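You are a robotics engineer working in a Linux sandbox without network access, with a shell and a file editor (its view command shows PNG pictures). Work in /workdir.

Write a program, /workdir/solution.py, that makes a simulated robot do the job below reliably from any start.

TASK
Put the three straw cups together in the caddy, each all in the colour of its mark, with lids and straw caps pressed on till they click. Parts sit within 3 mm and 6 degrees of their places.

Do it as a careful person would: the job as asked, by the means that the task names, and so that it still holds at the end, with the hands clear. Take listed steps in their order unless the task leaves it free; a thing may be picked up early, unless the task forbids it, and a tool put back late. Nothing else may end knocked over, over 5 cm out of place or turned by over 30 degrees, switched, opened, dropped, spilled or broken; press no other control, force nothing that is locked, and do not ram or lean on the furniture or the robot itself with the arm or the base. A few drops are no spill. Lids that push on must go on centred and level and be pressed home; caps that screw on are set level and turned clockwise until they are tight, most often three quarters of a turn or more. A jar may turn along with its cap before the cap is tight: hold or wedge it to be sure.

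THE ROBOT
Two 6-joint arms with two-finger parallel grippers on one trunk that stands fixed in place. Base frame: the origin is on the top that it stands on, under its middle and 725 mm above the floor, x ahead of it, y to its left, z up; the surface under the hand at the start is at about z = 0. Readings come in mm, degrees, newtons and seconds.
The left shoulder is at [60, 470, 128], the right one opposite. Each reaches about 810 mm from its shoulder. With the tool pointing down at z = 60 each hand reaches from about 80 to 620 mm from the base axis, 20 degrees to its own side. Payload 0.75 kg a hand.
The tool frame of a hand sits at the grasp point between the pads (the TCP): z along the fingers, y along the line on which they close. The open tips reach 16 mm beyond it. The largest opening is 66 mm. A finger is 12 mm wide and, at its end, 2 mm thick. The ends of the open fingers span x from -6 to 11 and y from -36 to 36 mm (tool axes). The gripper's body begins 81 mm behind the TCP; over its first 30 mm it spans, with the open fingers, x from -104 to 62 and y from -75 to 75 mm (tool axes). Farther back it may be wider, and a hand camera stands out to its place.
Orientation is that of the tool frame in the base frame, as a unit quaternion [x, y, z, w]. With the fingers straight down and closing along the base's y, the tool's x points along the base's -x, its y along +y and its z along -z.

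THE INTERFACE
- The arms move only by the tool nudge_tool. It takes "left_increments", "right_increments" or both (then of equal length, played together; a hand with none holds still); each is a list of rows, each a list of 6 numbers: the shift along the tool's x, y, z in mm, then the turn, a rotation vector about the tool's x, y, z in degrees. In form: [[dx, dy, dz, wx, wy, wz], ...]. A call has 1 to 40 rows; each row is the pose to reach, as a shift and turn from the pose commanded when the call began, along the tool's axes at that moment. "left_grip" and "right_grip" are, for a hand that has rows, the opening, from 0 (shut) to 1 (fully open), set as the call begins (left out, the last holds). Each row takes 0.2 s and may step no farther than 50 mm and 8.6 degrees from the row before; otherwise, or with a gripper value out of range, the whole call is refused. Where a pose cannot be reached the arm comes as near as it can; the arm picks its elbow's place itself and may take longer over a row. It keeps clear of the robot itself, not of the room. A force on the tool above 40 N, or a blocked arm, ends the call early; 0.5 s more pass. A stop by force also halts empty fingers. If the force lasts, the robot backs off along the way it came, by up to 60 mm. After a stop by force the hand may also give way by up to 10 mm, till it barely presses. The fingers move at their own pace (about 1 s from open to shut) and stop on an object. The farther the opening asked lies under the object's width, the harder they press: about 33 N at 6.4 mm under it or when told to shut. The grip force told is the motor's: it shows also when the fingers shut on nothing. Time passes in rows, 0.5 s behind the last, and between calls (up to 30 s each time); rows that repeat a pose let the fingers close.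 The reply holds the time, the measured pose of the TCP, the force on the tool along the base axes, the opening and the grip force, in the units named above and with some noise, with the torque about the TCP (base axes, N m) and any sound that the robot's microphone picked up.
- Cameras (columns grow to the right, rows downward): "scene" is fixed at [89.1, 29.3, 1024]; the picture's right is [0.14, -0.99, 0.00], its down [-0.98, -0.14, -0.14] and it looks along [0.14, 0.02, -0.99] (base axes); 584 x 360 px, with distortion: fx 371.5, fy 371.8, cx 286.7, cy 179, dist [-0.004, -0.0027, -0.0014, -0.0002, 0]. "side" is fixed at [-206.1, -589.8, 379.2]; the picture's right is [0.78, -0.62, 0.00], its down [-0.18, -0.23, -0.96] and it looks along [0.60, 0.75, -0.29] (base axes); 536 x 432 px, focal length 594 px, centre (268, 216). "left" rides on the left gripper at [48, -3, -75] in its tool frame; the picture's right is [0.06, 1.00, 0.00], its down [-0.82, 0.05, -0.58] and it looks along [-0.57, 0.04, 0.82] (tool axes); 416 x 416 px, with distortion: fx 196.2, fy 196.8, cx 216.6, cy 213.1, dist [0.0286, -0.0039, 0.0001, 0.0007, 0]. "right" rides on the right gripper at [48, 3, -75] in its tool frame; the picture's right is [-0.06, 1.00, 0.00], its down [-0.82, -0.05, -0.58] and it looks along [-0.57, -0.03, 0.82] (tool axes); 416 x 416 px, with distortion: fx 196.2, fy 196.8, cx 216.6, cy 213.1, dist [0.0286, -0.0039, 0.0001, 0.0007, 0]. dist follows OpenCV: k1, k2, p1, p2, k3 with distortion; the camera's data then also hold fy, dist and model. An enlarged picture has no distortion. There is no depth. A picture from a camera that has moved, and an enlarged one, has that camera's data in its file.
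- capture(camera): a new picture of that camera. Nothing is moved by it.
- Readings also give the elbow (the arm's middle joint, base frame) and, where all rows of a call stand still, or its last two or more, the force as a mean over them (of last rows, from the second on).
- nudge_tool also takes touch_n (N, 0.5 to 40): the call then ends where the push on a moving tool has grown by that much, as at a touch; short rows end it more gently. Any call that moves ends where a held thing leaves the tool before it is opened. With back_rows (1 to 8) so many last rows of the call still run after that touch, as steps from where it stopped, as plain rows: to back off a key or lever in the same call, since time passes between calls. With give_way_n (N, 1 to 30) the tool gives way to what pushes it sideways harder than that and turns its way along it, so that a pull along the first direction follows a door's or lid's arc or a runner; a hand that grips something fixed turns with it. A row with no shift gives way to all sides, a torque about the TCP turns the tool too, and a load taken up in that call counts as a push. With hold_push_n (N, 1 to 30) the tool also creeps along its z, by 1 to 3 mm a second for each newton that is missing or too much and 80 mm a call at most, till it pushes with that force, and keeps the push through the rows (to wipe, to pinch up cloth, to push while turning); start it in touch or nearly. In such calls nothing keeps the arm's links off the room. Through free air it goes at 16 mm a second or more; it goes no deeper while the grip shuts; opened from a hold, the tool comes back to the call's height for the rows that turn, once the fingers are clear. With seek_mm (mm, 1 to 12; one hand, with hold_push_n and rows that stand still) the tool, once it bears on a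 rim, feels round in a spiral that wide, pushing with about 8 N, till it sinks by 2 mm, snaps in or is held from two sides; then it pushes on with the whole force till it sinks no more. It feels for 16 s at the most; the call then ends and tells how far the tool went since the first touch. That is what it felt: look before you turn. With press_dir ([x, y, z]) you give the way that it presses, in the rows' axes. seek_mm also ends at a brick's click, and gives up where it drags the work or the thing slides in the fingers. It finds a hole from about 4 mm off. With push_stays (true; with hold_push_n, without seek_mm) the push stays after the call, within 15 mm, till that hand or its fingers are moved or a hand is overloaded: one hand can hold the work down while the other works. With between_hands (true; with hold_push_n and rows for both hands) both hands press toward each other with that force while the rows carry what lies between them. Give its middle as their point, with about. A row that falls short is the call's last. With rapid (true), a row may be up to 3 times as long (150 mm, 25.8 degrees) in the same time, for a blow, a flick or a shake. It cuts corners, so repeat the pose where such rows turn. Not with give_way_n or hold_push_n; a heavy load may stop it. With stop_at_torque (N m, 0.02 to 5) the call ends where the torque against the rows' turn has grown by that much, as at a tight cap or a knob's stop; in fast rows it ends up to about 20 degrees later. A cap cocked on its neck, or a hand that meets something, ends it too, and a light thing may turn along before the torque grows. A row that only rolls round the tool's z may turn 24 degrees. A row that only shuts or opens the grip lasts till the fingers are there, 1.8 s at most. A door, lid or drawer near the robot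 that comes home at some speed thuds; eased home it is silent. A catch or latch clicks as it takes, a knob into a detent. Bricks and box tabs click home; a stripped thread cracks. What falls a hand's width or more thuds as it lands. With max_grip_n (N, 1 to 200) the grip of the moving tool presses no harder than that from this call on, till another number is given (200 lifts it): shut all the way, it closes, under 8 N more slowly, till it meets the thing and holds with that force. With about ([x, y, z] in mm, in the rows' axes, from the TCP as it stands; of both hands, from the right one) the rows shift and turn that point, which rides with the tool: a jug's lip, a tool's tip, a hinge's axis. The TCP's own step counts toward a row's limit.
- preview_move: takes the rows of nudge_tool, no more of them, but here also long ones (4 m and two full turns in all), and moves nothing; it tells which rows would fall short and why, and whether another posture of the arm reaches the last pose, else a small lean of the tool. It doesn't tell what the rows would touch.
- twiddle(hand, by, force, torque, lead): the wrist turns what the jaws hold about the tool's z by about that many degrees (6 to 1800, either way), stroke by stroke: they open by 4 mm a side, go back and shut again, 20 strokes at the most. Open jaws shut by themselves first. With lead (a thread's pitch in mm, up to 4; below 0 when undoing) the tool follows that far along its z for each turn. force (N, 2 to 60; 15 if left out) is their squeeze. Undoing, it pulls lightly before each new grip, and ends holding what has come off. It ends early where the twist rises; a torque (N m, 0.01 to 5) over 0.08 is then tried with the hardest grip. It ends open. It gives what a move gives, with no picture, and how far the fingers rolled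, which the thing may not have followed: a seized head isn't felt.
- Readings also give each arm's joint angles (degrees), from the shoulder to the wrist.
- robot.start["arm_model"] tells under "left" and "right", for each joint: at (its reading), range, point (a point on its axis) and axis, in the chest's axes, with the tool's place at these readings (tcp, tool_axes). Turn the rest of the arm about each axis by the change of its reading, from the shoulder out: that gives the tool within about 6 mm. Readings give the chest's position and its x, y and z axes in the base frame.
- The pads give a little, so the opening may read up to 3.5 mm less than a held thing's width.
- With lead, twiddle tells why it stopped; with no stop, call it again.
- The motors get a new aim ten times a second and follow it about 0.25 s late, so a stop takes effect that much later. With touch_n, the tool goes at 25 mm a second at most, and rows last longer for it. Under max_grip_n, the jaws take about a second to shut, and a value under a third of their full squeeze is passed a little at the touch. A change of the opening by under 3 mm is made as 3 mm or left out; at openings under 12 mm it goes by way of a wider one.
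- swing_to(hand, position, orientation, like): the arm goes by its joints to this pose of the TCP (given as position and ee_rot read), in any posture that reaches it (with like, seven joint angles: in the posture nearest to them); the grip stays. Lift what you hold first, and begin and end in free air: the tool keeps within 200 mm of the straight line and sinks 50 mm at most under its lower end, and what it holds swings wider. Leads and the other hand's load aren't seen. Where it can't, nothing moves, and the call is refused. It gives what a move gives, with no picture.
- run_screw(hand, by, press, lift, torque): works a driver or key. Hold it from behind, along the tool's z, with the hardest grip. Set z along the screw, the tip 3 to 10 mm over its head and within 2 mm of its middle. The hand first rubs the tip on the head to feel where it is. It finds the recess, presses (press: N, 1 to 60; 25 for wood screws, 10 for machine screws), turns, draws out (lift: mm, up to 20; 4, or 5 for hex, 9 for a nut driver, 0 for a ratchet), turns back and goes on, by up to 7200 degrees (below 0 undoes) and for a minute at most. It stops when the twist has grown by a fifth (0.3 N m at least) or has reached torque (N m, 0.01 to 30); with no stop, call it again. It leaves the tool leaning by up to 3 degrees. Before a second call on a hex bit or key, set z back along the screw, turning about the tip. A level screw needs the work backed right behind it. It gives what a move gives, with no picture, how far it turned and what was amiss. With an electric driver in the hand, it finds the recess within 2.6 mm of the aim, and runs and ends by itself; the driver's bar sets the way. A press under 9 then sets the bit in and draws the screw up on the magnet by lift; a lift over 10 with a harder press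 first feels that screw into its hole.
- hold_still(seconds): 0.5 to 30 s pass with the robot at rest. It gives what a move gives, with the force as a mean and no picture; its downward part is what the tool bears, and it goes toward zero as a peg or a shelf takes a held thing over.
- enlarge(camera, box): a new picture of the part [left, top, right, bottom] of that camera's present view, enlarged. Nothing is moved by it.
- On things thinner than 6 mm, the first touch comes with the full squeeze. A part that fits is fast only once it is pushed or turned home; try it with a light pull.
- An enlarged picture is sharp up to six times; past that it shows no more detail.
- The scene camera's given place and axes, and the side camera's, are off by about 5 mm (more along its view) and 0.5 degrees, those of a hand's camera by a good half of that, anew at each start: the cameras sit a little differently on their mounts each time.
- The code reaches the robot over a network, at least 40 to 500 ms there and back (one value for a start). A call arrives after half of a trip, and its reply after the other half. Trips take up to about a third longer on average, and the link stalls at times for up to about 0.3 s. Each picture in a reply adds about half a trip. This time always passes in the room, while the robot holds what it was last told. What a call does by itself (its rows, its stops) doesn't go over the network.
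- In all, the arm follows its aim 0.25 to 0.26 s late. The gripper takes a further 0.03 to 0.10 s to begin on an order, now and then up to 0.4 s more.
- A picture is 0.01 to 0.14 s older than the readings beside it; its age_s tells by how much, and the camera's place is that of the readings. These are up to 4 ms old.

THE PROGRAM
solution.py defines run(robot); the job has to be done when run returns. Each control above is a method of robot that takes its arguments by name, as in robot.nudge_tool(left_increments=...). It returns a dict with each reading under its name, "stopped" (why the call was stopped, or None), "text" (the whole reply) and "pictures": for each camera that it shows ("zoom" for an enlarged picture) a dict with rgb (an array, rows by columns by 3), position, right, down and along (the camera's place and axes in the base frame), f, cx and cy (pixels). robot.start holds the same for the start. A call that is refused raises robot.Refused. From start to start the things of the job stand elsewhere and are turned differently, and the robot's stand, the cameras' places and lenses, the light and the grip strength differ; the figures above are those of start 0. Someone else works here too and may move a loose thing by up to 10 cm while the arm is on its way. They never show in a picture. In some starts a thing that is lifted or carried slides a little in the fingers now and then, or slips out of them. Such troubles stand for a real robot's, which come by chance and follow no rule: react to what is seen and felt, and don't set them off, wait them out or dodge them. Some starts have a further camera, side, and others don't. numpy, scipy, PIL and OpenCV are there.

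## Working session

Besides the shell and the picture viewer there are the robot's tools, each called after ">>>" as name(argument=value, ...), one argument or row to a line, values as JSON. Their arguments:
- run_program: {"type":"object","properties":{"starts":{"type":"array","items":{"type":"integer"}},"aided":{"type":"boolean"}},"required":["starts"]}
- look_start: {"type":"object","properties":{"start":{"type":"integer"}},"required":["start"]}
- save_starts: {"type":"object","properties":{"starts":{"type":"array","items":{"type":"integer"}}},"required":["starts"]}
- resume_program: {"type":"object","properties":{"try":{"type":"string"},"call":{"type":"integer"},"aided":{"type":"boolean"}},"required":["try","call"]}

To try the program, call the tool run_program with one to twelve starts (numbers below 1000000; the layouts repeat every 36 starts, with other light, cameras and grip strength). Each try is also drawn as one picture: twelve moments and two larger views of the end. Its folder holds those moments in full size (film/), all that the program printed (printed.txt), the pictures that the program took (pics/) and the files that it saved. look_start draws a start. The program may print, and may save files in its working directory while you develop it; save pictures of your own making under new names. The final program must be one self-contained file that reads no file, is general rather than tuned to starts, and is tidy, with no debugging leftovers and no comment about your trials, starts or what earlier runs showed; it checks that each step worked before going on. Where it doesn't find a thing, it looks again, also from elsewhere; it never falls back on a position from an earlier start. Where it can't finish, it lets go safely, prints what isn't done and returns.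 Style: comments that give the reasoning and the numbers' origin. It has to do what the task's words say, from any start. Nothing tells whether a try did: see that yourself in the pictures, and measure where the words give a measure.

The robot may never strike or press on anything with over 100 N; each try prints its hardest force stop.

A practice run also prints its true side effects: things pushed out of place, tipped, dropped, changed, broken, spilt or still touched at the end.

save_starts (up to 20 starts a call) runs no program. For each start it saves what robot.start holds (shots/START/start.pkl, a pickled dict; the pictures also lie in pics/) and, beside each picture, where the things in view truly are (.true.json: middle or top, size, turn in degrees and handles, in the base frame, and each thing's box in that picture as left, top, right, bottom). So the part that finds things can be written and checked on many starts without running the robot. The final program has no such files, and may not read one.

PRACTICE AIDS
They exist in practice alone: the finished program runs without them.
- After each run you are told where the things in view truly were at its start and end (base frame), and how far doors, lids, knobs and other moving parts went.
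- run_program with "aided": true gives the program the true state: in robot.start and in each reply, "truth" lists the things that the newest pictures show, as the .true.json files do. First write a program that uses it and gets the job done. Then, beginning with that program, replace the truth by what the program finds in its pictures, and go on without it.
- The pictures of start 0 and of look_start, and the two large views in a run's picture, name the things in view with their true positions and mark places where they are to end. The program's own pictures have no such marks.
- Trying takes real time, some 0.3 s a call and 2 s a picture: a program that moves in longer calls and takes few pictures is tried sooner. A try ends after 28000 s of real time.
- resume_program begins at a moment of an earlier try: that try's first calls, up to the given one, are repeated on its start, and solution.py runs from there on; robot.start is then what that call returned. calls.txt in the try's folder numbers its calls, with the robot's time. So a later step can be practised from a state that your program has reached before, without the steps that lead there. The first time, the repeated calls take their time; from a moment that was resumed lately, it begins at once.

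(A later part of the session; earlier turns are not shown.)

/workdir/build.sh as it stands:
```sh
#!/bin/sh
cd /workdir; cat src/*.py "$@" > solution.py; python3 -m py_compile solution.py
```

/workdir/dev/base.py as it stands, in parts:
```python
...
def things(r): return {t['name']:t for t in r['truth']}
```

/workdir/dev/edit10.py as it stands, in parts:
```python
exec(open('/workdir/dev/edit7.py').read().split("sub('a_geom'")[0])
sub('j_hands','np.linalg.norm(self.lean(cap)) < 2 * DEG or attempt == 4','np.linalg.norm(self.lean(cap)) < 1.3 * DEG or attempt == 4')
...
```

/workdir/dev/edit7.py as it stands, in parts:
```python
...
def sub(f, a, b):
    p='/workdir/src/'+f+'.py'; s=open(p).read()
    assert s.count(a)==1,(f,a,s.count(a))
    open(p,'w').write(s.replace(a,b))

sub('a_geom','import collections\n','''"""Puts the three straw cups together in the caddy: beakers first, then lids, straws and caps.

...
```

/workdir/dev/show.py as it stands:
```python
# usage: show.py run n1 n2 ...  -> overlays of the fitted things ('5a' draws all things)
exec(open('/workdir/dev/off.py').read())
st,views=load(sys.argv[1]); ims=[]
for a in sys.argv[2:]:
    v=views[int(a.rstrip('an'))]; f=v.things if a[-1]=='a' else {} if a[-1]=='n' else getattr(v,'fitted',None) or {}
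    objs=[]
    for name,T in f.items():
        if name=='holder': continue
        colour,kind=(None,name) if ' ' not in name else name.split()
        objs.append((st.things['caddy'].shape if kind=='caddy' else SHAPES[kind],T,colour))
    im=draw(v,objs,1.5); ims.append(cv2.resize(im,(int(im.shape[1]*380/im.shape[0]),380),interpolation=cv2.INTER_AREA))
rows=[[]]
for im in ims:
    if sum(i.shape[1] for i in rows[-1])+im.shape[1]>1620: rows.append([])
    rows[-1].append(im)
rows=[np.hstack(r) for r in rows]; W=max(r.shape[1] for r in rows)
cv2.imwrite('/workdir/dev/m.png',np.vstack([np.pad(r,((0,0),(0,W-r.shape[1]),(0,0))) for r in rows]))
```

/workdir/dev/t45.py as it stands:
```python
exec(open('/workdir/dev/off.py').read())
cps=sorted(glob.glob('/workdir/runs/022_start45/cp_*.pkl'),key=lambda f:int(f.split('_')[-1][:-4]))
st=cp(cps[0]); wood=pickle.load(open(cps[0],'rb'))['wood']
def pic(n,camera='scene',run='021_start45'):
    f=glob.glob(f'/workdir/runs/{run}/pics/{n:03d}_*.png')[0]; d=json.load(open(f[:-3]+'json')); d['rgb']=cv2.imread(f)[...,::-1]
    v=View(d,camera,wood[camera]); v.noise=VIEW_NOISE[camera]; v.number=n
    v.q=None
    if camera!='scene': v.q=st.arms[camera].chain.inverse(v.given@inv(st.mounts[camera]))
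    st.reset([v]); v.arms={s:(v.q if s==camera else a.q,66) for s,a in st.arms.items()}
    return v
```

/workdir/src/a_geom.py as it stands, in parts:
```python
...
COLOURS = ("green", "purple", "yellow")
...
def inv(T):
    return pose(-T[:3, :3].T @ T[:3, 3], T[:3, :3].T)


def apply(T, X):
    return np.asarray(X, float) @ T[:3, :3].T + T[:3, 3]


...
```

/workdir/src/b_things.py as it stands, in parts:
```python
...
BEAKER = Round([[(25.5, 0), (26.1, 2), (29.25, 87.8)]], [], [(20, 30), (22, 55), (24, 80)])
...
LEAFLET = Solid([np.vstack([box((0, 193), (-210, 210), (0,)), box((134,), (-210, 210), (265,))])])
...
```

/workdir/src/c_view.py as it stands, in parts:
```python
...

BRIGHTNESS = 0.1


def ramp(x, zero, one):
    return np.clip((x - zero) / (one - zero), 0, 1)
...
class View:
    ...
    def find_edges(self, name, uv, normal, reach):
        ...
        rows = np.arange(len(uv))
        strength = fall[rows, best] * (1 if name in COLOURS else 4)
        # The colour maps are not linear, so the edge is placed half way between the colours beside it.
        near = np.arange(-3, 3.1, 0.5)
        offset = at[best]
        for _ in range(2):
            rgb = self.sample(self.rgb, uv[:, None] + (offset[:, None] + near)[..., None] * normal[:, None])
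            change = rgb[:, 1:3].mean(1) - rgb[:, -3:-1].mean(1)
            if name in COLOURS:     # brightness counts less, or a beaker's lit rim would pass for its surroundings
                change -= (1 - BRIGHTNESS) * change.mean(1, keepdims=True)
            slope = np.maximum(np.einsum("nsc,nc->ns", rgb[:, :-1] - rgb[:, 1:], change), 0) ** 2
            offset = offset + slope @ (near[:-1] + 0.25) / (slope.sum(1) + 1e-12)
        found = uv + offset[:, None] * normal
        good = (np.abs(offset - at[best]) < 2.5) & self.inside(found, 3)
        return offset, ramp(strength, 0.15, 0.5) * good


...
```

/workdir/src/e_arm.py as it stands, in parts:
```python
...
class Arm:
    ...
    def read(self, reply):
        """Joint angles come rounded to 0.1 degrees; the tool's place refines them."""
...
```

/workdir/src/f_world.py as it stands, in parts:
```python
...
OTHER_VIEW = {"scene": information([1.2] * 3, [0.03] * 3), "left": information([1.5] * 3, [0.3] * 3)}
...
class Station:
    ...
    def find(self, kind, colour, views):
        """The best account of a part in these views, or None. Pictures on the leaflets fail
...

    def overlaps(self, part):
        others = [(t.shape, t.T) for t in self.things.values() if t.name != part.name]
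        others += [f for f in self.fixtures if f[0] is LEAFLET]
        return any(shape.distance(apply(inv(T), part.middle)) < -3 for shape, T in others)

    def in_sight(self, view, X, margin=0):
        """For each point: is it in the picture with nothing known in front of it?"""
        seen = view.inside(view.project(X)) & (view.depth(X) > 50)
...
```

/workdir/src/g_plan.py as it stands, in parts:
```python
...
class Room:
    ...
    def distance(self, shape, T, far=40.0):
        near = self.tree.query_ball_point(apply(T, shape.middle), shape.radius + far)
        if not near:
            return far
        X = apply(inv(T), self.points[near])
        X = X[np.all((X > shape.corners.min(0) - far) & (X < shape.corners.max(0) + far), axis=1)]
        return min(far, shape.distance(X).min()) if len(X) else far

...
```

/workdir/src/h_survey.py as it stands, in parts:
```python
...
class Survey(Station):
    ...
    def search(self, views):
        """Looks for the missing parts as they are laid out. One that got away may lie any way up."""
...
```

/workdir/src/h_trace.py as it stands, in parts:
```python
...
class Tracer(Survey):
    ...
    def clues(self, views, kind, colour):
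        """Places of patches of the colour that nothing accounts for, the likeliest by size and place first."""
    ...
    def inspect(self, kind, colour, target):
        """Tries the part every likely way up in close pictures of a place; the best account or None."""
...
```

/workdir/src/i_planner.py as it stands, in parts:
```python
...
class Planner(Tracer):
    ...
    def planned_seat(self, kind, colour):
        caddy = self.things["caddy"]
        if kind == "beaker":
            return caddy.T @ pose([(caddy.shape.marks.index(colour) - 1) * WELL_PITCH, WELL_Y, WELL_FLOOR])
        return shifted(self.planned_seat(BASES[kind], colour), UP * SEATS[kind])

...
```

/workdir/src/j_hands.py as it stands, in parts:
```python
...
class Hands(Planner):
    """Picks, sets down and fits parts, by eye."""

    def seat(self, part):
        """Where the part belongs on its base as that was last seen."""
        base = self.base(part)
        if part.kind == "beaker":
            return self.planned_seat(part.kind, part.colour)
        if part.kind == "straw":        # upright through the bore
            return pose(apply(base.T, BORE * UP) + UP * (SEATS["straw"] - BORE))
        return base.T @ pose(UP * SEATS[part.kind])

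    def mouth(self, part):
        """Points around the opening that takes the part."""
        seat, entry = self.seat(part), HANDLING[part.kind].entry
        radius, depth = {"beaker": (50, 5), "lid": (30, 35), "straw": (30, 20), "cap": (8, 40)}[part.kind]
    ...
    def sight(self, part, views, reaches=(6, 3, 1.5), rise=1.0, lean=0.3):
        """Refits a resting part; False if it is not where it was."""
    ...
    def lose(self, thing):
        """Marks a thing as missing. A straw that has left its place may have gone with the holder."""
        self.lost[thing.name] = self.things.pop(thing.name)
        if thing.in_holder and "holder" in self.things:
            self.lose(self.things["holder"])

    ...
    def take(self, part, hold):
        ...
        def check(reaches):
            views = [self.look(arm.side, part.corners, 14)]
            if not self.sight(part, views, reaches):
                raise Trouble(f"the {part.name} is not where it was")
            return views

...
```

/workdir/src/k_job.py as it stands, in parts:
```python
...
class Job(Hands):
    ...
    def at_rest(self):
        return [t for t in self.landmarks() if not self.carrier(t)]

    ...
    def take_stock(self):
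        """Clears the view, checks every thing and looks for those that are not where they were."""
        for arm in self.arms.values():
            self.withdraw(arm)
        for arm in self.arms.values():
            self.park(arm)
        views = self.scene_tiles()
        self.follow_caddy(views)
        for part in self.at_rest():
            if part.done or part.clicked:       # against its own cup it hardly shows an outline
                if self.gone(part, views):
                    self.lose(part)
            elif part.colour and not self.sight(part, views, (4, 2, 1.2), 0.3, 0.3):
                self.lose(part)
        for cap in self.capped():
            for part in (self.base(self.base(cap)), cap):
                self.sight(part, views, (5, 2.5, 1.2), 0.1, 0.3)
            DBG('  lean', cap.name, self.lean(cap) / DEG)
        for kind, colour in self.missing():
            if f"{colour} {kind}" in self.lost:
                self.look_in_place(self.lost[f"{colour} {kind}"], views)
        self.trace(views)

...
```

```bash
cd /workdir && cat > dev/t48.py <<'E'
exec(open('/workdir/dev/t45.py').read())
BRIGHTNESS=float(sys.argv[1])
st.lose(st.things['green beaker'])
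for c in ('purple','yellow'): st.things[c+' beaker'].T=st.planned_seat('beaker',c)
views=[pic(249,'left'),pic(251,'left'),pic(253)]
for v in views: v.noise=OTHER_VIEW[v.camera]
tiles=[pic(n) for n in (238,240,241,242,243,244,245,246)]
for t in st.at_rest():
    if t.colour and t.kind=='lid' and not st.sight(t,tiles,(4,2,1.2),0.3,0.3): print('lost',t.name); st.lose(t)
print(st.clues(tiles,'beaker','green'))
st.close_views=lambda target: views
p=st.inspect('beaker','green',np.array([242,61,15.]))
print(p and (p.middle,p.T[:3,2]))
E
python3 dev/t48.py 1; python3 dev/t48.py 0.05
```

```text
    sight yellow lid 0.9710144927536232 1.0 [ 0.02  0.22 -0.02]
    sight green lid 0.9019607843137255 1.0 [ 0.53 -3.24 -0.02]
    sight purple lid 0.7816764629792934 0.9166666666666666 [ 0.12  0.21 -0.07]
[array([239.33,  60.57,  15.  ]), array([239.39,  60.48,  15.  ]), array([239.56,  60.59,  15.  ]), array([239.34,  60.51,  15.  ])]
      try 11694 0.50531096703637 81.2540034994483 -5.061736055419704 [ 0.73  0.68 -0.08] [238.42  58.44  27.44]
      try 11694 0.9013100812261589 235.24193120002747 0.05084341432463546 [-0.77 -0.64  0.05] [239.37  58.32  27.85]
      try 11694 0.2581972086413221 42.29270277544856 -15.077859269580447 [-0.86  0.26  0.43] [240.41  58.07  26.77]
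      try 11694 0.3234655787288921 52.207344406843184 -25.79630969567699 [ 0.84 -0.23 -0.5 ] [237.5   54.56  21.19]
      try 11694 0.22217785823345185 33.32667873501777 -21.357495649215117 [ 0.18 -0.06  0.98] [242.73  62.66  26.61]
      try 11694 0.14256728808376082 20.4441491112113 -29.402463898187882 [-0.15  0.   -0.99] [235.33  55.3   18.34]
      try 11694 0.23355418408700557 29.848224726319312 -27.458872005690438 [ 0.05 -0.13  0.99] [237.09  58.28  19.67]
      try 11694 0.25495361506698594 37.937097921967506 -24.588913044635333 [-0.03  0.08 -1.  ] [236.02  57.77  21.52]
      try 25 0.0 0.0 70.8926183415114 [0.52 0.52 0.68] [283.52  50.32 119.48]
      try 25 0.0006187171317063845 0.07721589803695679 67.10084803915741 [-0.5  -0.52 -0.7 ] [284.69  50.26 118.67]
      try 25 0.005450233817100525 0.6311370760202407 70.60100342185135 [-0.52 -0.41  0.74] [282.27  53.22 120.23]
      try 25 0.005076142131979695 0.6 67.38969735002703 [ 0.5   0.47 -0.73] [283.33  51.   119.36]
      try 25 0.04945299043609765 6.201405000686646 93.29127410856954 [-0.63  0.77  0.13] [284.5   58.2  124.45]
      try 25 0.047343853116035464 6.2493886113166806 80.53683297412945 [ 0.67 -0.74 -0.1 ] [277.56  55.14 113.83]
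      try 25 0.029850746268656716 3.5999999999999996 64.51816704865803 [-0.26 -0.09  0.96] [260.68  49.26 113.73]
      try 25 0.0029011604158168144 0.32725089490413667 70.20111282941842 [-0.24  0.04 -0.97] [271.88  42.89 119.8 ]
(array([239.37,  58.32,  27.51]), array([-0.77, -0.64,  0.04]))
    sight yellow lid 0.9710144927536232 1.0 [ 0.12 -0.01  0.04]
    sight green lid 0.9019607843137255 1.0 [ 0.53 -3.36  0.14]
    sight purple lid 0.7927591296679833 0.9166666666666666 [-0.03  0.33  0.11]
[array([239.41,  60.49,  15.  ]), array([239.29,  60.51,  15.  ]), array([239.57,  60.54,  15.  ]), array([239.31,  60.45,  15.  ])]
      try 11693 0.525921300898365 84.8836979649961 -5.106218332166783 [ 0.72  0.69 -0.08] [238.49  58.32  27.48]
      try 11693 0.9139928226269981 238.55212670564651 -0.4513477093751632 [-0.77 -0.64  0.05] [239.36  58.43  27.53]
      try 11693 0.1706219975672224 27.845510002970695 -18.423519658114795 [-0.86  0.23  0.46] [239.17  55.83  24.41]
      try 11693 0.33187045553719907 53.56389152370393 -25.334636763257024 [ 0.84 -0.22 -0.49] [237.54  55.13  21.53]
      try 11693 0.1985722819312674 29.070982074737547 -21.620702851606985 [ 0.19 -0.05  0.98] [242.46  61.3   26.42]
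      try 11693 0.002061939340526775 0.2919706106185913 -32.18671257152201 [-0.21 -0.04 -0.98] [233.02  54.27  16.87]
      try 11693 0.2347417840375587 30.0 -26.86436436169457 [ 0.04 -0.13  0.99] [238.04  58.69  20.15]
      try 11693 0.25140980433207005 38.61654594540596 -25.81931734758146 [-0.01  0.09 -1.  ] [236.08  57.56  20.42]
      try 25 0.0 0.0 70.8926183415114 [0.52 0.52 0.68] [283.52  50.32 119.48]
      try 25 0.0007421805594976132 0.09262413382530212 67.11071368046376 [-0.5  -0.52 -0.7 ] [284.68  50.26 118.68]
      try 25 0.0053475935828877 0.6 69.84382231954544 [-0.48 -0.45  0.75] [285.08  50.8  119.61]
      try 25 0.00793277500147488 0.8900573551654816 65.68531966701134 [ 0.44  0.49 -0.75] [280.84  52.29 117.86]
      try 25 0.07434530158577715 9.456722361710854 93.51603153760834 [-0.63  0.76  0.13] [287.27  60.94 124.97]
      try 25 0.0604821946895258 7.9836496990174055 77.47992190117532 [ 0.63 -0.76 -0.15] [278.9   56.13 113.11]
      try 25 0.026737967914438502 3.0 66.80101602033895 [-0.32 -0.05  0.95] [263.74  47.71 116.56]
      try 25 0.01136311919738849 1.309031331539154 70.69586114098172 [-0.2   0.07 -0.98] [273.86  45.16 119.85]
(array([239.36,  58.43,  27.52]), array([-0.77, -0.64,  0.04]))
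```

```bash
cd /workdir && python3 - <<'E'
exec(open('/workdir/dev/edit7.py').read().split("sub('a_geom'")[0])
sub('c_view','''BRIGHTNESS = 0.1


''','')
sub('c_view','''            if name in COLOURS:     # brightness counts less, or a beaker's lit rim would pass for its surroundings
                change -= (1 - BRIGHTNESS) * change.mean(1, keepdims=True)
''','''            if name in COLOURS:     # brightness counts little, or a beaker's lit rim would pass for the table
                change -= 0.94 * change.mean(1, keepdims=True)
''')
sub('f_world','''    def overlaps(self, part):
        others = [(t.shape, t.T) for t in self.things.values() if t.name != part.name]
        others += [f for f in self.fixtures if f[0] is LEAFLET]
        return any(shape.distance(apply(inv(T), part.middle)) < -3 for shape, T in others)
''','''    def overlaps(self, part):
        """Would it lie in something else, or something else in it? From above, a lid is as round as a beaker."""
        others = [(t.shape, t.T) for t in self.things.values() if t.name != part.name]
        others += [f for f in self.fixtures if f[0] is LEAFLET]
        return any(min(shape.distance(apply(inv(T), part.middle)),
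                       part.shape.distance(apply(inv(part.T) @ T, shape.middle))) < -3 for shape, T in others)
''')
sub('j_hands','''            if not self.sight(part, views, reaches):
                raise''','''            if not self.sight(part, views, reaches):
                self.misses[part.name] += 1
                raise''')
sub('j_hands','''    """Picks, sets down and fits parts, by eye."""

''','''    """Picks, sets down and fits parts, by eye."""

    def __init__(self, robot):
        super().__init__(robot)
        self.misses = collections.Counter()     # how often a hand came for a part and did not see it there

''')
sub('k_job','''            elif part.colour and not self.sight(part, views, (4, 2, 1.2), 0.3, 0.3):
''','''            elif self.misses[part.name] > 1:    # mistaken from above, so it is to be found in close pictures
                part.handled, self.misses[part.name] = True, 1
                self.lose(part)
            elif part.colour and not self.sight(part, views, (4, 2, 1.2), 0.3, 0.3):
''')
E
cat > dev/t46.py <<'E'
exec(open('/workdir/dev/t45.py').read())
views=[pic(n) for n in range(60,68)]
st.lose(st.things['green beaker'])
p=st.find('beaker','green',views); print(p.T[:3,3],p.match)
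st.lose(st.things['green lid'])
st.search(views)
E
python3 dev/t46.py; python3 final.py; ls dev/t*.py | tr '\n' ' '; cat dev/t24.py
```

```text
[274.46 140.93   0.01] 0.9362360417842865
  found green beaker 0.9362360417842865 [274.48 140.97  43.91] [0. 0. 1.]
  found green lid 0.9615384615384616 [225.52 -12.26  10.52] [-0.  0.  1.]
unused local edges {'colour', 'eye'}
unused names {'_'}
unused defs {'run'}
unused attrs set()
undefined set()
2523 lines
dev/t1.py dev/t10.py dev/t11.py dev/t12.py dev/t13.py dev/t14.py dev/t15.py dev/t16.py dev/t17.py dev/t18.py dev/t19.py dev/t2.py dev/t20.py dev/t21.py dev/t22.py dev/t23.py dev/t24.py dev/t25.py dev/t26.py dev/t27.py dev/t28.py dev/t29.py dev/t3.py dev/t30.py dev/t31.py dev/t32.py dev/t33.py dev/t34.py dev/t35.py dev/t36.py dev/t37.py dev/t4.py dev/t45.py dev/t46.py dev/t47.py dev/t48.py dev/t5.py dev/t6.py dev/t7.py dev/t8.py dev/t9.py dev/truth.py src=open('/workdir/dev/t17.py').read(); exec(src[:src.index("if __name__")])
for s in range(int(sys.argv[1]),int(sys.argv[2])):
    st=layout(s,Job); t0=time.time(); out=[]
    for _ in range(30):
        try: step=st.next_step()
        except Trouble as e:
            out.append(f'[{e}]'); st.failures[st.at_hand.name]+=5; continue
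        if not step: break
        p,plan=step
        out.append(f'{p.colour[0]}{p.kind[0].upper()}{plan.hold.arm.side[0]}{pitch(plan.hold)}:{plan.cost:.1f}'+('*' if plan.stopover is not None else ''))
        if plan.stopover is not None: p.T=plan.stopover
        else: p.T=st.planned_seat(p.kind,p.colour); p.done=True
    print(s,*out,round(time.time()-t0),flush=True)
```

```bash
cd /workdir && python3 - <<'E'
exec(open('/workdir/dev/edit7.py').read().split("sub('a_geom'")[0])
sub('f_world','''        """Would it lie in something else, or something else in it? From above, a lid is as round as a beaker."""
        others = [(t.shape, t.T) for t in self.things.values() if t.name != part.name]
        others += [f for f in self.fixtures if f[0] is LEAFLET]
        return any(min(shape.distance(apply(inv(T), part.middle)),
                       part.shape.distance(apply(inv(part.T) @ T, shape.middle))) < -3 for shape, T in others)
''','''        """Would it lie inside something else? Nor may a beaker enclose a lid: from above they are alike."""
        others = [(t.shape, t.T) for t in self.things.values() if t.name != part.name]
        pairs = [(shape, T, part) for shape, T in others + [f for f in self.fixtures if f[0] is LEAFLET]]
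        pairs += [(BEAKER, part.T, t) for t in self.things.values() if (part.kind, t.kind) == ("beaker", "lid")]
        return any(shape.distance(apply(inv(T), inner.middle)) < -3 for shape, T, inner in pairs)
''')
E
python3 dev/t46.py; python3 final.py; ./build.sh dev/dbg.py
```

```text
[274.46 140.93   0.01] 0.9362360417842865
  found green beaker 0.9362360417842865 [274.48 140.97  43.91] [0. 0. 1.]
  found green lid 0.9615384615384616 [225.52 -12.26  10.52] [-0.  0.  1.]
unused local edges {'colour', 'eye'}
unused names {'_'}
unused defs {'run'}
unused attrs set()
undefined set()
2523 lines
```

>>> run_program(
  starts=[54,55,56,57,58,81],
)

```text
start 54: the program ran to its end; ended at 694 s after 466 calls; force stops 0; side effects: none; picture: runs/023_start54/film.png
truly, at the start (base frame, mm): cup caddy middle [366.0, -3.0, 16.0], turned -82.0 degrees; green beaker middle [394.0, 284.0, 44.0], turned 33.0 degrees; green straw middle [450.0, -315.0, 75.0], turned -10.0 degrees; purple beaker middle [171.0, 98.0, 44.0], turned -39.0 degrees; purple straw middle [352.0, -297.0, 75.0], turned -10.0 degrees; yellow beaker middle [152.0, 209.0, 44.0], turned -76.0 degrees; yellow straw middle [401.0, -306.0, 75.0], turned -10.0 degrees; green beaker lid middle [241.0, -41.0, 11.0], turned -113.0 degrees; green straw cap middle [273.0, -252.0, 9.0], turned 34.0 degrees; purple beaker lid middle [140.0, -149.0, 11.0], turned 34.0 degrees; purple straw cap middle [441.0, -195.0, 9.0], turned -66.0 degrees; yellow beaker lid middle [125.0, -22.0, 11.0], turned -117.0 degrees; yellow straw cap middle [232.0, -109.0, 9.0], turned 65.0 degrees; straw cup leaflet middle [587.0, -30.0, 133.0], turned -84.0 degrees; straw holder middle [401.0, -306.0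, 16.0], turned -10.0 degrees; golden toast stick middle [245.0, -445.0, 18.0], turned -86.0 degrees
truly, at the end (base frame, mm): cup caddy middle [366.0, -3.0, 16.0], turned -82.0 degrees; green beaker middle [362.0, 80.0, 54.0], turned 29.0 degrees; green straw middle [361.0, 80.0, 84.0], turned -51.0 degrees; purple beaker middle [372.0, -2.0, 54.0], turned -27.0 degrees; purple straw middle [372.0, -2.0, 84.0], turned 27.0 degrees; yellow beaker middle [383.0, -83.0, 54.0], turned -77.0 degrees; yellow straw middle [383.0, -84.0, 84.0], turned 26.0 degrees; green beaker lid middle [362.0, 80.0, 102.0], turned -113.0 degrees; green straw cap middle [361.0, 80.0, 154.0], turned -163.0 degrees; purple beaker lid middle [372.0, -2.0, 102.0], turned 107.0 degrees; purple straw cap middle [371.0, -2.0, 154.0], turned 173.0 degrees; yellow beaker lid middle [383.0, -83.0, 102.0], turned 134.0 degrees; yellow straw cap middle [383.0, -84.0, 154.0], turned -168.0 degrees; sugared toast stick middle [305.0, -445.0, 18.0], turned -95.0 degrees; golden toast stick middle [245.0, -445.0, 18.0], turned -86.0 degrees; syrup tub middle [370.0, -445.0, 22.0], turned -90.0 degrees
Trouble: the green lid is not where it was
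Trouble: the purple cap lies the other way round
All three cups are together in the caddy.

start 55: the program ran to its end; ended at 937 s after 497 calls; force stops 0; side effects: none; picture: runs/023_start55/film.png
truly, at the start (base frame, mm): cup caddy middle [315.0, 69.0, 16.0], turned -90.0 degrees; green beaker middle [441.0, 203.0, 44.0], turned -94.0 degrees; green straw middle [358.0, -175.0, 75.0], turned -2.0 degrees; purple beaker middle [93.0, 205.0, 44.0], turned 37.0 degrees; purple straw middle [258.0, -171.0, 75.0], turned -2.0 degrees; yellow beaker middle [490.0, 424.0, 44.0], turned 167.0 degrees; yellow straw middle [308.0, -173.0, 75.0], turned -2.0 degrees; green beaker lid middle [149.0, 64.0, 11.0], turned -103.0 degrees; green straw cap middle [306.0, 253.0, 9.0], turned -158.0 degrees; purple beaker lid middle [130.0, -117.0, 11.0], turned 105.0 degrees; purple straw cap middle [552.0, -203.0, 9.0], turned -61.0 degrees; yellow beaker lid middle [230.0, 247.0, 11.0], turned -100.0 degrees; yellow straw cap middle [378.0, -92.0, 9.0], turned -158.0 degrees; straw holder middle [308.0, -173.0, 16.0], turned -2.0 degrees; sugared toast stick middle [305.0, -295.0, 18.0], turned -95.0 degrees; syrup tub middle [370.0, -295.0, 22.0], turned -90.0 degrees
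truly, at the end (base frame, mm): cup caddy middle [315.0, 69.0, 16.0], turned -90.0 degrees; green beaker middle [321.0, 150.0, 54.0], turned -93.0 degrees; green straw middle [321.0, 150.0, 84.0], turned 37.0 degrees; purple beaker middle [321.0, 69.0, 54.0], turned 98.0 degrees; purple straw middle [321.0, 70.0, 84.0], turned -4.0 degrees; yellow beaker middle [321.0, -13.0, 54.0], turned 85.0 degrees; yellow straw middle [322.0, -13.0, 84.0], turned -2.0 degrees; green beaker lid middle [321.0, 150.0, 102.0], turned -104.0 degrees; green straw cap middle [321.0, 150.0, 154.0], turned 150.0 degrees; purple beaker lid middle [321.0, 69.0, 102.0], turned 80.0 degrees; purple straw cap middle [321.0, 70.0, 154.0], turned 158.0 degrees; yellow beaker lid middle [321.0, -13.0, 102.0], turned -103.0 degrees; yellow straw cap middle [322.0, -13.0, 154.0], turned -170.0 degrees; red pizza box front wall middle [320.0, -476.0, 2.0], turned to -0.0 degrees (shut 90.0, open 0.0); red pizza box middle [320.0, -583.0, 2.0], turned -180.0 degrees; red pizza box right front ear middle [218.0, -476.0, 2.0], turned to -0.0 degrees (shut 90.0, open 0.0)
truly, parts that move: red pizza box front wall turns from 90 (shut) to 0 (open) degrees: -0 at the start, -0 to -0 on the way, -0 at the end; red pizza box wall top turns from 90 (shut) to 0 (open) degrees: -0 at the start, -0 to -0 on the way, -0 at the end; red pizza box right front ear turns from 90 (shut) to 0 (open) degrees: -0 at the start, -0 to -0 on the way, -0 at the end
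Trouble: the purple cap lies the other way round
Trouble: the yellow lid is not where it was
All three cups are together in the caddy.

start 56: the program ran to its end; ended at 712 s after 507 calls; force stops 0; side effects: none; picture: runs/023_start56/film.png
truly, at the start (base frame, mm): cup caddy middle [410.0, 132.0, 16.0], turned 95.0 degrees; green beaker middle [137.0, 301.0, 44.0], turned 99.0 degrees; green straw middle [381.0, -70.0, 75.0], turned 19.0 degrees; purple beaker middle [450.0, 374.0, 44.0], turned -71.0 degrees; purple straw middle [286.0, -102.0, 75.0], turned 19.0 degrees; yellow beaker middle [299.0, 361.0, 44.0], turned -116.0 degrees; yellow straw middle [334.0, -86.0, 75.0], turned 19.0 degrees; green beaker lid middle [232.0, 99.0, 11.0], turned -100.0 degrees; green straw cap middle [449.0, -115.0, 9.0], turned -144.0 degrees; purple beaker lid middle [148.0, -79.0, 11.0], turned -64.0 degrees; purple straw cap middle [304.0, 93.0, 9.0], turned 38.0 degrees; yellow beaker lid middle [265.0, 203.0, 11.0], turned 130.0 degrees; yellow straw cap middle [223.0, -24.0, 9.0], turned 117.0 degrees; straw holder middle [334.0, -86.0, 16.0], turned 19.0 degrees; syrup tub middle [370.0, -295.0, 22.0], turned -90.0 degrees; sugared toast stick middle [305.0, -295.0, 18.0], turned -95.0 degrees
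truly, at the end (base frame, mm): cup caddy middle [410.0, 132.0, 16.0], turned 95.0 degrees; green beaker middle [411.0, 50.0, 54.0], turned 87.0 degrees; green straw middle [411.0, 50.0, 84.0], turned -98.0 degrees; purple beaker middle [404.0, 132.0, 54.0], turned -153.0 degrees; purple straw middle [403.0, 132.0, 84.0], turned 46.0 degrees; yellow beaker middle [396.0, 214.0, 54.0], turned -115.0 degrees; yellow straw middle [396.0, 213.0, 84.0], turned 47.0 degrees; green beaker lid middle [411.0, 50.0, 102.0], turned -100.0 degrees; green straw cap middle [411.0, 50.0, 154.0], turned -175.0 degrees; purple beaker lid middle [404.0, 132.0, 102.0], turned 56.0 degrees; purple straw cap middle [403.0, 132.0, 154.0], turned 160.0 degrees; yellow beaker lid middle [396.0, 214.0, 102.0], turned 130.0 degrees; yellow straw cap middle [396.0, 213.0, 154.0], turned -144.0 degrees; red pizza box front wall middle [320.0, -476.0, 2.0], turned to -0.0 degrees (shut 90.0, open 0.0); red pizza box middle [320.0, -583.0, 2.0], turned -180.0 degrees; red pizza box wall top middle [320.0, -447.0, 2.0], turned to -0.0 degrees (shut 90.0, open 0.0)
truly, parts that move: red pizza box front wall turns from 90 (shut) to 0 (open) degrees: -0 at the start, -0 to -0 on the way, -0 at the end; red pizza box wall top turns from 90 (shut) to 0 (open) degrees: -0 at the start, -0 to -0 on the way, -0 at the end
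Trouble: the purple beaker is not where it was
Trouble: the yellow straw could not be centred
All three cups are together in the caddy.

start 57: the program ran to its end; ended at 942 s after 485 calls; force stops 0; side effects: none; picture: runs/023_start57/film.png
truly, at the start (base frame, mm): cup caddy middle [317.0, 79.0, 16.0], turned -78.0 degrees; green beaker middle [335.0, 330.0, 44.0], turned -97.0 degrees; green straw middle [343.0, -172.0, 75.0], turned -11.0 degrees; purple beaker middle [245.0, 305.0, 44.0], turned 12.0 degrees; purple straw middle [245.0, -153.0, 75.0], turned -11.0 degrees; yellow beaker middle [447.0, 210.0, 44.0], turned -150.0 degrees; yellow straw middle [294.0, -163.0, 75.0], turned -11.0 degrees; green beaker lid middle [145.0, -73.0, 11.0], turned 24.0 degrees; green straw cap middle [432.0, -29.0, 9.0], turned -13.0 degrees; purple beaker lid middle [102.0, 87.0, 11.0], turned 65.0 degrees; purple straw cap middle [175.0, 88.0, 9.0], turned -177.0 degrees; yellow beaker lid middle [138.0, 247.0, 11.0], turned 20.0 degrees; yellow straw cap middle [462.0, 48.0, 9.0], turned -13.0 degrees; straw holder middle [294.0, -163.0, 16.0], turned -11.0 degrees; syrup tub middle [370.0, -295.0, 22.0], turned -90.0 degrees; sugared toast stick middle [305.0, -295.0, 18.0], turned -95.0 degrees
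truly, at the end (base frame, mm): cup caddy middle [317.0, 79.0, 16.0], turned -78.0 degrees; green beaker middle [306.0, 161.0, 54.0], turned -109.0 degrees; green straw middle [306.0, 161.0, 84.0], turned 27.0 degrees; purple beaker middle [322.0, 80.0, 54.0], turned 84.0 degrees; purple straw middle [323.0, 79.0, 84.0], turned -1.0 degrees; yellow beaker middle [338.0, 1.0, 54.0], turned 137.0 degrees; yellow straw middle [339.0, 1.0, 84.0], turned 0.0 degrees; green beaker lid middle [306.0, 161.0, 102.0], turned 155.0 degrees; green straw cap middle [306.0, 161.0, 154.0], turned -177.0 degrees; purple beaker lid middle [322.0, 80.0, 102.0], turned 89.0 degrees; purple straw cap middle [322.0, 79.0, 154.0], turned -173.0 degrees; yellow beaker lid middle [338.0, 1.0, 102.0], turned -88.0 degrees; yellow straw cap middle [339.0, 1.0, 154.0], turned 159.0 degrees; red pizza box front wall middle [320.0, -476.0, 2.0], turned to -0.0 degrees (shut 90.0, open 0.0); red pizza box middle [320.0, -583.0, 2.0], turned -180.0 degrees; red pizza box wall top middle [320.0, -447.0, 2.0], turned to -0.0 degrees (shut 90.0, open 0.0)
truly, parts that move: red pizza box front wall turns from 90 (shut) to 0 (open) degrees: -0 at the start, -0 to -0 on the way, -0 at the end; red pizza box right front ear turns from 90 (shut) to 0 (open) degrees: -0 at the start, -0 to -0 on the way, -0 at the end; red pizza box wall top turns from 90 (shut) to 0 (open) degrees: -0 at the start, -0 to -0 on the way, -0 at the end
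All three cups are together in the caddy.

start 58: the program ran to its end; ended at 899 s after 519 calls; force stops 0; side effects: none; picture: runs/023_start58/film.png
truly, at the start (base frame, mm): cup caddy middle [336.0, -104.0, 16.0], turned -87.0 degrees; green beaker middle [316.0, 78.0, 44.0], turned 168.0 degrees; green straw middle [438.0, -307.0, 75.0], turned 33.0 degrees; purple beaker middle [196.0, 21.0, 44.0], turned 80.0 degrees; purple straw middle [355.0, -362.0, 75.0], turned 33.0 degrees; yellow beaker middle [331.0, 259.0, 44.0], turned -74.0 degrees; yellow straw middle [397.0, -334.0, 75.0], turned 33.0 degrees; green beaker lid middle [234.0, -70.0, 11.0], turned -87.0 degrees; green straw cap middle [436.0, -77.0, 9.0], turned 152.0 degrees; purple beaker lid middle [130.0, -195.0, 11.0], turned -94.0 degrees; purple straw cap middle [189.0, -308.0, 9.0], turned -25.0 degrees; yellow beaker lid middle [100.0, -81.0, 11.0], turned 37.0 degrees; yellow straw cap middle [248.0, -158.0, 9.0], turned 82.0 degrees; syrup tub middle [370.0, -495.0, 22.0], turned -90.0 degrees; sugared toast stick middle [305.0, -495.0, 18.0], turned -95.0 degrees; straw holder middle [397.0, -334.0, 16.0], turned 33.0 degrees
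truly, at the end (base frame, mm): cup caddy middle [336.0, -104.0, 16.0], turned -87.0 degrees; green beaker middle [338.0, -23.0, 54.0], turned 61.0 degrees; green straw middle [338.0, -22.0, 84.0], turned -24.0 degrees; purple beaker middle [342.0, -104.0, 54.0], turned 80.0 degrees; purple straw middle [342.0, -104.0, 84.0], turned -25.0 degrees; yellow beaker middle [346.0, -186.0, 54.0], turned -15.0 degrees; yellow straw middle [346.0, -185.0, 84.0], turned -2.0 degrees; green beaker lid middle [338.0, -23.0, 102.0], turned -88.0 degrees; green straw cap middle [338.0, -22.0, 154.0], turned 144.0 degrees; purple beaker lid middle [342.0, -104.0, 102.0], turned -82.0 degrees; purple straw cap middle [342.0, -104.0, 154.0], turned -173.0 degrees; yellow beaker lid middle [346.0, -186.0, 102.0], turned -59.0 degrees; yellow straw cap middle [346.0, -185.0, 154.0], turned -148.0 degrees; sugared toast stick middle [305.0, -495.0, 18.0], turned -95.0 degrees; golden toast stick middle [245.0, -495.0, 18.0], turned -86.0 degrees; syrup tub middle [370.0, -495.0, 22.0], turned -90.0 degrees
Trouble: the green beaker is not where it was
All three cups are together in the caddy.

start 81: the program ran to its end; ended at 720 s after 470 calls; force stops 0; side effects: none; picture: runs/023_start81/film.png
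truly, at the start (base frame, mm): cup caddy middle [400.0, 87.0, 16.0], turned -95.0 degrees; green beaker middle [260.0, 212.0, 44.0], turned 87.0 degrees; green straw middle [448.0, -189.0, 75.0], turned -8.0 degrees; purple beaker middle [361.0, 297.0, 44.0], turned 74.0 degrees; purple straw middle [349.0, -175.0, 75.0], turned -8.0 degrees; yellow beaker middle [62.0, 106.0, 44.0], turned -163.0 degrees; yellow straw middle [398.0, -182.0, 75.0], turned -8.0 degrees; green beaker lid middle [227.0, -10.0, 11.0], turned -62.0 degrees; green straw cap middle [170.0, -107.0, 9.0], turned -40.0 degrees; purple beaker lid middle [187.0, 82.0, 11.0], turned -96.0 degrees; purple straw cap middle [459.0, -91.0, 9.0], turned -70.0 degrees; yellow beaker lid middle [165.0, 340.0, 11.0], turned 169.0 degrees; yellow straw cap middle [254.0, -91.0, 9.0], turned 64.0 degrees; straw holder middle [398.0, -182.0, 16.0], turned -8.0 degrees; syrup tub middle [370.0, -295.0, 22.0], turned -90.0 degrees; sugared toast stick middle [305.0, -295.0, 18.0], turned -95.0 degrees
truly, at the end (base frame, mm): cup caddy middle [400.0, 87.0, 16.0], turned -95.0 degrees; green beaker middle [414.0, 169.0, 54.0], turned 87.0 degrees; green straw middle [413.0, 169.0, 84.0], turned -49.0 degrees; purple beaker middle [406.0, 86.0, 54.0], turned -22.0 degrees; purple straw middle [405.0, 87.0, 84.0], turned 16.0 degrees; yellow beaker middle [398.0, 6.0, 54.0], turned -41.0 degrees; yellow straw middle [397.0, 6.0, 84.0], turned -18.0 degrees; green beaker lid middle [414.0, 169.0, 102.0], turned -63.0 degrees; green straw cap middle [413.0, 169.0, 154.0], turned -151.0 degrees; purple beaker lid middle [406.0, 86.0, 102.0], turned -96.0 degrees; purple straw cap middle [406.0, 86.0,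 154.0], turned -176.0 degrees; yellow beaker lid middle [398.0, 6.0, 102.0], turned -11.0 degrees; yellow straw cap middle [397.0, 6.0, 154.0], turned 179.0 degrees; red pizza box front wall middle [320.0, -476.0, 2.0], turned to -0.0 degrees (shut 90.0, open 0.0); red pizza box middle [320.0, -583.0, 2.0], turned -180.0 degrees; red pizza box wall top middle [320.0, -447.0, 2.0], turned to -0.0 degrees (shut 90.0, open 0.0)
truly, parts that move: red pizza box inner wall turns from 90 (shut) to 0 (open) degrees: 0 at the start, 0 to 0 on the way, 0 at the end; red pizza box left front ear turns from 90 (shut) to 0 (open) degrees: -0 at the start, -0 to -0 on the way, -0 at the end; red pizza box front wall turns from 90 (shut) to 0 (open) degrees: -0 at the start, -0 to -0 on the way, -0 at the end; red pizza box wall top turns from 90 (shut) to 0 (open) degrees: -0 at the start, -0 to -0 on the way, -0 at the end
All three cups are together in the caddy.
```

```bash
cd /workdir; n=$(grep -n "could not be centred" runs/023_start56/dbg.txt | cut -d: -f1); sed -n "$((n-85)),$((n+40))p" runs/023_start56/dbg.txt | cut -c1-170 | grep -v "^    sight"
```

```text
      settle [ 0.87 -0.27 -0.54] [-0.23 -0.13  0.2 ]
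    gripped 6.80
        views [130]
    in hand purple straw True 0.87 27 1.00 [ 0.83 -0.46  0.02 -0.35 -0.39 -0.04] None
    own doubt 21.31
    watch 1.94
        views [131, 132, 133]
    in hand purple straw True 0.92 116 1.00 [-0.92 -0.06 -1.06 -0.06  0.74  0.01] (0.78 47 [ 0.24 -0.07  0.07])
    offset 0.98 11.83 0.78
      settle [ 0.92 -0.34 -7.83] [-0.   -0.78 -0.11]
        step [ 0.18  0.54  1.26 -1.61 -0.29  2.22] [-0.07  0.15  0.22 -0.08 -0.23 -0.01]
      settle [-0.25 -1.1   2.34] [-0.42 -0.27  0.04]
        step [ 0.42  0.    0.   -0.65  0.62  0.75] [-0.07 -0.02  0.   -0.1  -0.23  0.05]
      settle [-0.69  0.5  -0.18] [-0.13  0.45 -0.05]
        views [134, 135, 136]
    in hand purple straw True 0.90 106 1.00 [ 0.12  0.6   0.24  0.21 -0.    0.02] (0.76 38 [-0.11 -0.33 -0.18])
    offset 1.00 4.60 0.56
        step [-0.16  0.52  1.08 -0.33 -0.75  1.71] [-0.05  0.16 -0.2   0.13 -0.05 -0.47]
      lower [-0.29 -0.29  0.2 ] [-0.38 -0.15  0.01]
        step [-0.    1.15  2.04 -1.7  -0.8   3.76] [-0.02  0.05 -0.06 -0.1  -0.1   0.11]
      lower [-0.49 -0.27 -0.47] [-0.09 -0.13 -0.17]
        step [ 0.    1.89  2.41 -2.31 -0.97  4.66] [ 0.   -0.08  0.11 -0.21 -0.14  0.23]
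      lower [-0.12 -1.18 -0.81] [-0.08 -0.15 -0.17]
        step [ 0.04  2.39  1.88 -2.45 -0.77  4.75] [-0.02 -0.01 -0.22  0.27  0.3  -0.34]
      lower [-0.29 -2.12 -1.54] [-0.35 -0.23 -0.52]
        step [ 0.05  2.22  1.55 -2.54 -0.88  4.52] [ 0.08 -0.12  0.1  -0.04  0.09 -0.11]
      lower [ 0.47 -1.38 -1.02] [-0.35 -0.13 -0.17]
        views [137, 138, 139]
    seated 0.94 0.82 (0.52 -0.38 0.01) None
== purple straw call 290 t 420.6 cpu 49 wall 452 MB 377
  bring yellow straw left 1.00 65 False
  glance
        views [141]
        step [-0.8   1.13 -1.3  -0.33 -0.69 -0.34] [ 0.06 -0.06 -0.43  0.23  0.17 -0.24]
        views [142]
      settle [ 0.79  0.84 -3.42] [ 0.4   0.13 -0.06]
        step [-0.09  0.26  0.    0.31  0.   -0.33] [-0.09 -0.26  0.05 -0.09 -0.14  0.05]
      settle [-0.48  0.05 -2.45] [ 0.19 -0.02 -0.09]
        step [ 0.07  0.24  0.    0.    0.11 -0.  ] [-0.01  0.28 -0.02 -0.13  0.07  0.08]
      settle [-0.31 -0.06  2.43] [-0.31  0.03 -0.16]
        step [ 0.15  0.   -0.31  0.07  0.55 -0.  ] [ 0.04 -0.02  0.08  0.22  0.14 -0.21]
      settle [ 0.38 -0.66  0.85] [-0.37  0.16 -0.62]
    gripped 6.90
        views [143]
    in hand yellow straw True 0.87 27 1.00 [ 1.24 -0.58 -0.   -0.46 -0.67 -0.08] None
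    own doubt 21.32
    watch 1.95
        views [144, 145, 146]
    in hand yellow straw True 0.94 112 1.00 [-0.64  0.15 -0.27  0.01  0.71  0.03] (0.77 46 [ 1.59 -0.52  0.06])
    offset 2.66 12.09 0.98
      settle [ 2.58 -0.62 -8.09] [-0.32 -0.92  0.1 ]
        step [-0.    0.76  1.29 -2.18 -0.41  3.08] [-0.02  0.12 -0.09  0.2  -0.28 -0.35]
      settle [0.36 0.44 0.84] [-0.29 -0.45  0.2 ]
        views [147, 148, 149]
    in hand yellow straw True 0.92 102 1.00 [ 0.51  0.28  1.17  0.09 -0.22  0.  ] (0.72 39 [ 0.21  3.67 -0.28])
    offset 3.98 4.61 0.45
      settle [ 0.03  3.98 -0.61] [-0.38 -0.23  0.2 ]
        step [ 0.06  0.    0.22 -0.08  0.87  0.32] [-0.09 -0.01  0.02  0.18 -0.09 -0.33]
      settle [ 0.36 -0.81  0.68] [-0.88 -0.29 -0.55]
        views [150, 151, 152]
    in hand yellow straw True 0.92 106 1.00 [-0.58  0.41 -0.97  0.11  0.17  0.03] (0.75 38 [ 0.03 -3.83  0.01])
    offset 5.04 2.35 1.10
      settle [ 0.38 -1.44 -5.25] [-0.38 -0.05  0.01]
        step [-0.31  0.    1.07 -0.94 -1.18  1.81] [ 0.07  0.02 -0.14  0.14  0.07 -0.22]
      settle [ 0.14  0.19 -0.61] [ 0.33 -0.06  0.37]
        views [153, 154, 155]
    in hand yellow straw True 0.91 98 1.00 [ 0.42  0.02  0.66  0.02 -0.17  0.  ] (0.70 39 [ 0.08  3.99 -0.25])
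    offset 4.24 5.52 0.33
      settle [ 0.64 -0.71 -5.21] [-0.24 -0.29 -0.33]
        step [-0.25  0.    1.19 -1.25 -1.13  1.74] [ 0.15 -0.03 -0.08  0.14  0.31 -0.33]
      settle [ 0.51 -0.94 -0.68] [-0.07 -0.07  0.09]
        step [-0.11  0.    0.18 -0.3  -0.37  0.5 ] [-0.17  0.05  0.1  -0.1  -0.23 -0.09]
      settle [-0.69 -0.79  0.83] [ 0.07 -0.03  0.31]
        step [ 0.34  0.    0.   -0.19  0.43  0.38] [-0.03 -0.04 -0.01  0.18 -0.11 -0.4 ]
      settle [ 0.39 -0.43  0.27] [-0.05  0.07  0.35]
        views [156, 157, 158]
    in hand yellow straw True 0.93 98 1.00 [-0.38  0.14 -0.89  0.07  0.21  0.  ] (0.73 38 [ 0.02 -3.69  0.04])
    offset 4.26 2.80 0.19
      settle [ 1.   -0.78 -5.41] [-0.44 -0.12 -0.08]
        step [-0.24  0.77  0.   -0.   -0.21  0.69] [ 0.09  0.18 -0.01  0.28  0.13 -0.3 ]
      settle [ 1.19 -0.57  1.79] [-0.73 -0.82 -0.43]
        step [ 0.13  0.    0.   -0.6   0.24  0.58] [ 0.06  0.02 -0.02 -0.07  0.03  0.03]
      settle [-0.12  0.25 -0.13] [-0.62 -0.23 -0.5 ]
!! TROUBLE the yellow straw could not be centred
== stock call 344 t 480.2 cpu 51 wall 523 MB 377
  bring yellow straw left 0.60 65 False
    own doubt 21.32
    watch 3.08
        views [168, 169, 170]
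    in hand yellow straw True 0.95 109 1.00 [-0.57 -0.17 -0.76 -0.07  0.22 -0.  ] (0.70 31 [-0.47  0.38  0.17])
    offset 0.85 12.94 0.17
      settle [ 0.01  0.85 -8.94] [ 0.04 -0.17 -0.09]
        step [-0.06  0.5   1.29 -1.22 -0.49  1.97] [-0.15  0.29 -0.18  0.02 -0.19 -0.17]
      settle [-1.   -0.04  0.89] [-0.26 -0.25 -0.03]
        step [ 0.41  0.    0.   -0.15  0.66  0.29] [-0.29 -0.02  0.01  0.15 -0.49 -0.3 ]
      settle [-0.55 -0.21  0.7 ] [-0.33 -0.22 -0.07]
        views [171, 172, 173]
    in hand yellow straw True 0.94 100 1.00 [-0.18 -0.2   0.32 -0.08 -0.1  -0.  ] (0.68 28 [ 0.13  0.09 -0.06])
    offset 0.20 3.68 0.28
        step [-0.07  0.59  1.32 -1.29 -0.58  2.37] [ 0.03  0.18 -0.2   0.08  0.06 -0.25]
      lower [-0.29 -0.12 -0.05] [-0.31 -0.18 -0.09]
        step [-0.06  1.35  2.2  -2.38 -0.86  4.3 ] [ 0.07 -0.25  0.09 -0.12 -0.   -0.  ]
      lower [ 0.29 -1.01 -1.78] [-0.12 -0.11 -0.08]
        step [-0.08  2.57  2.43 -3.29 -0.91  5.8 ] [ 0.08 -0.07 -0.04  0.07  0.11 -0.03]
      lower [ 0.57 -1.46 -1.15] [-0.21 -0.34 -0.28]
        step [-0.05  2.89  2.17 -3.8  -0.72  6.19] [0.09 0.05 0.1  0.12 0.09 0.01]
      lower [ 1.02 -1.96  0.54] [-0.4  -0.53 -0.31]
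        step [-0.    2.69  1.4  -3.51 -0.31  5.44] [ 0.01  0.08 -0.04  0.1  -0.12 -0.31]
      lower [ 0.39 -0.52  0.35] [-0.52 -0.48 -0.02]
        views [174, 175, 176]
    seated 0.92 0.83 (0.37 -0.23 0.03) None
== yellow straw call 364 t 510.7 cpu 52 wall 565 MB 377
  bring yellow cap right 1.58 80 False
  glance
        views [178]
    ends yellow cap 0.92 0.53
        step [-0.    0.55  0.69 -0.09 -1.2   0.07] [ 0.02 -0.16  0.28 -0.13 -0.26  0.02]
        views [179]
```

```bash
cd /workdir && python3 dev/show.py 023_start56 147 148 149 150 151 152
```

```text
(no output)
```

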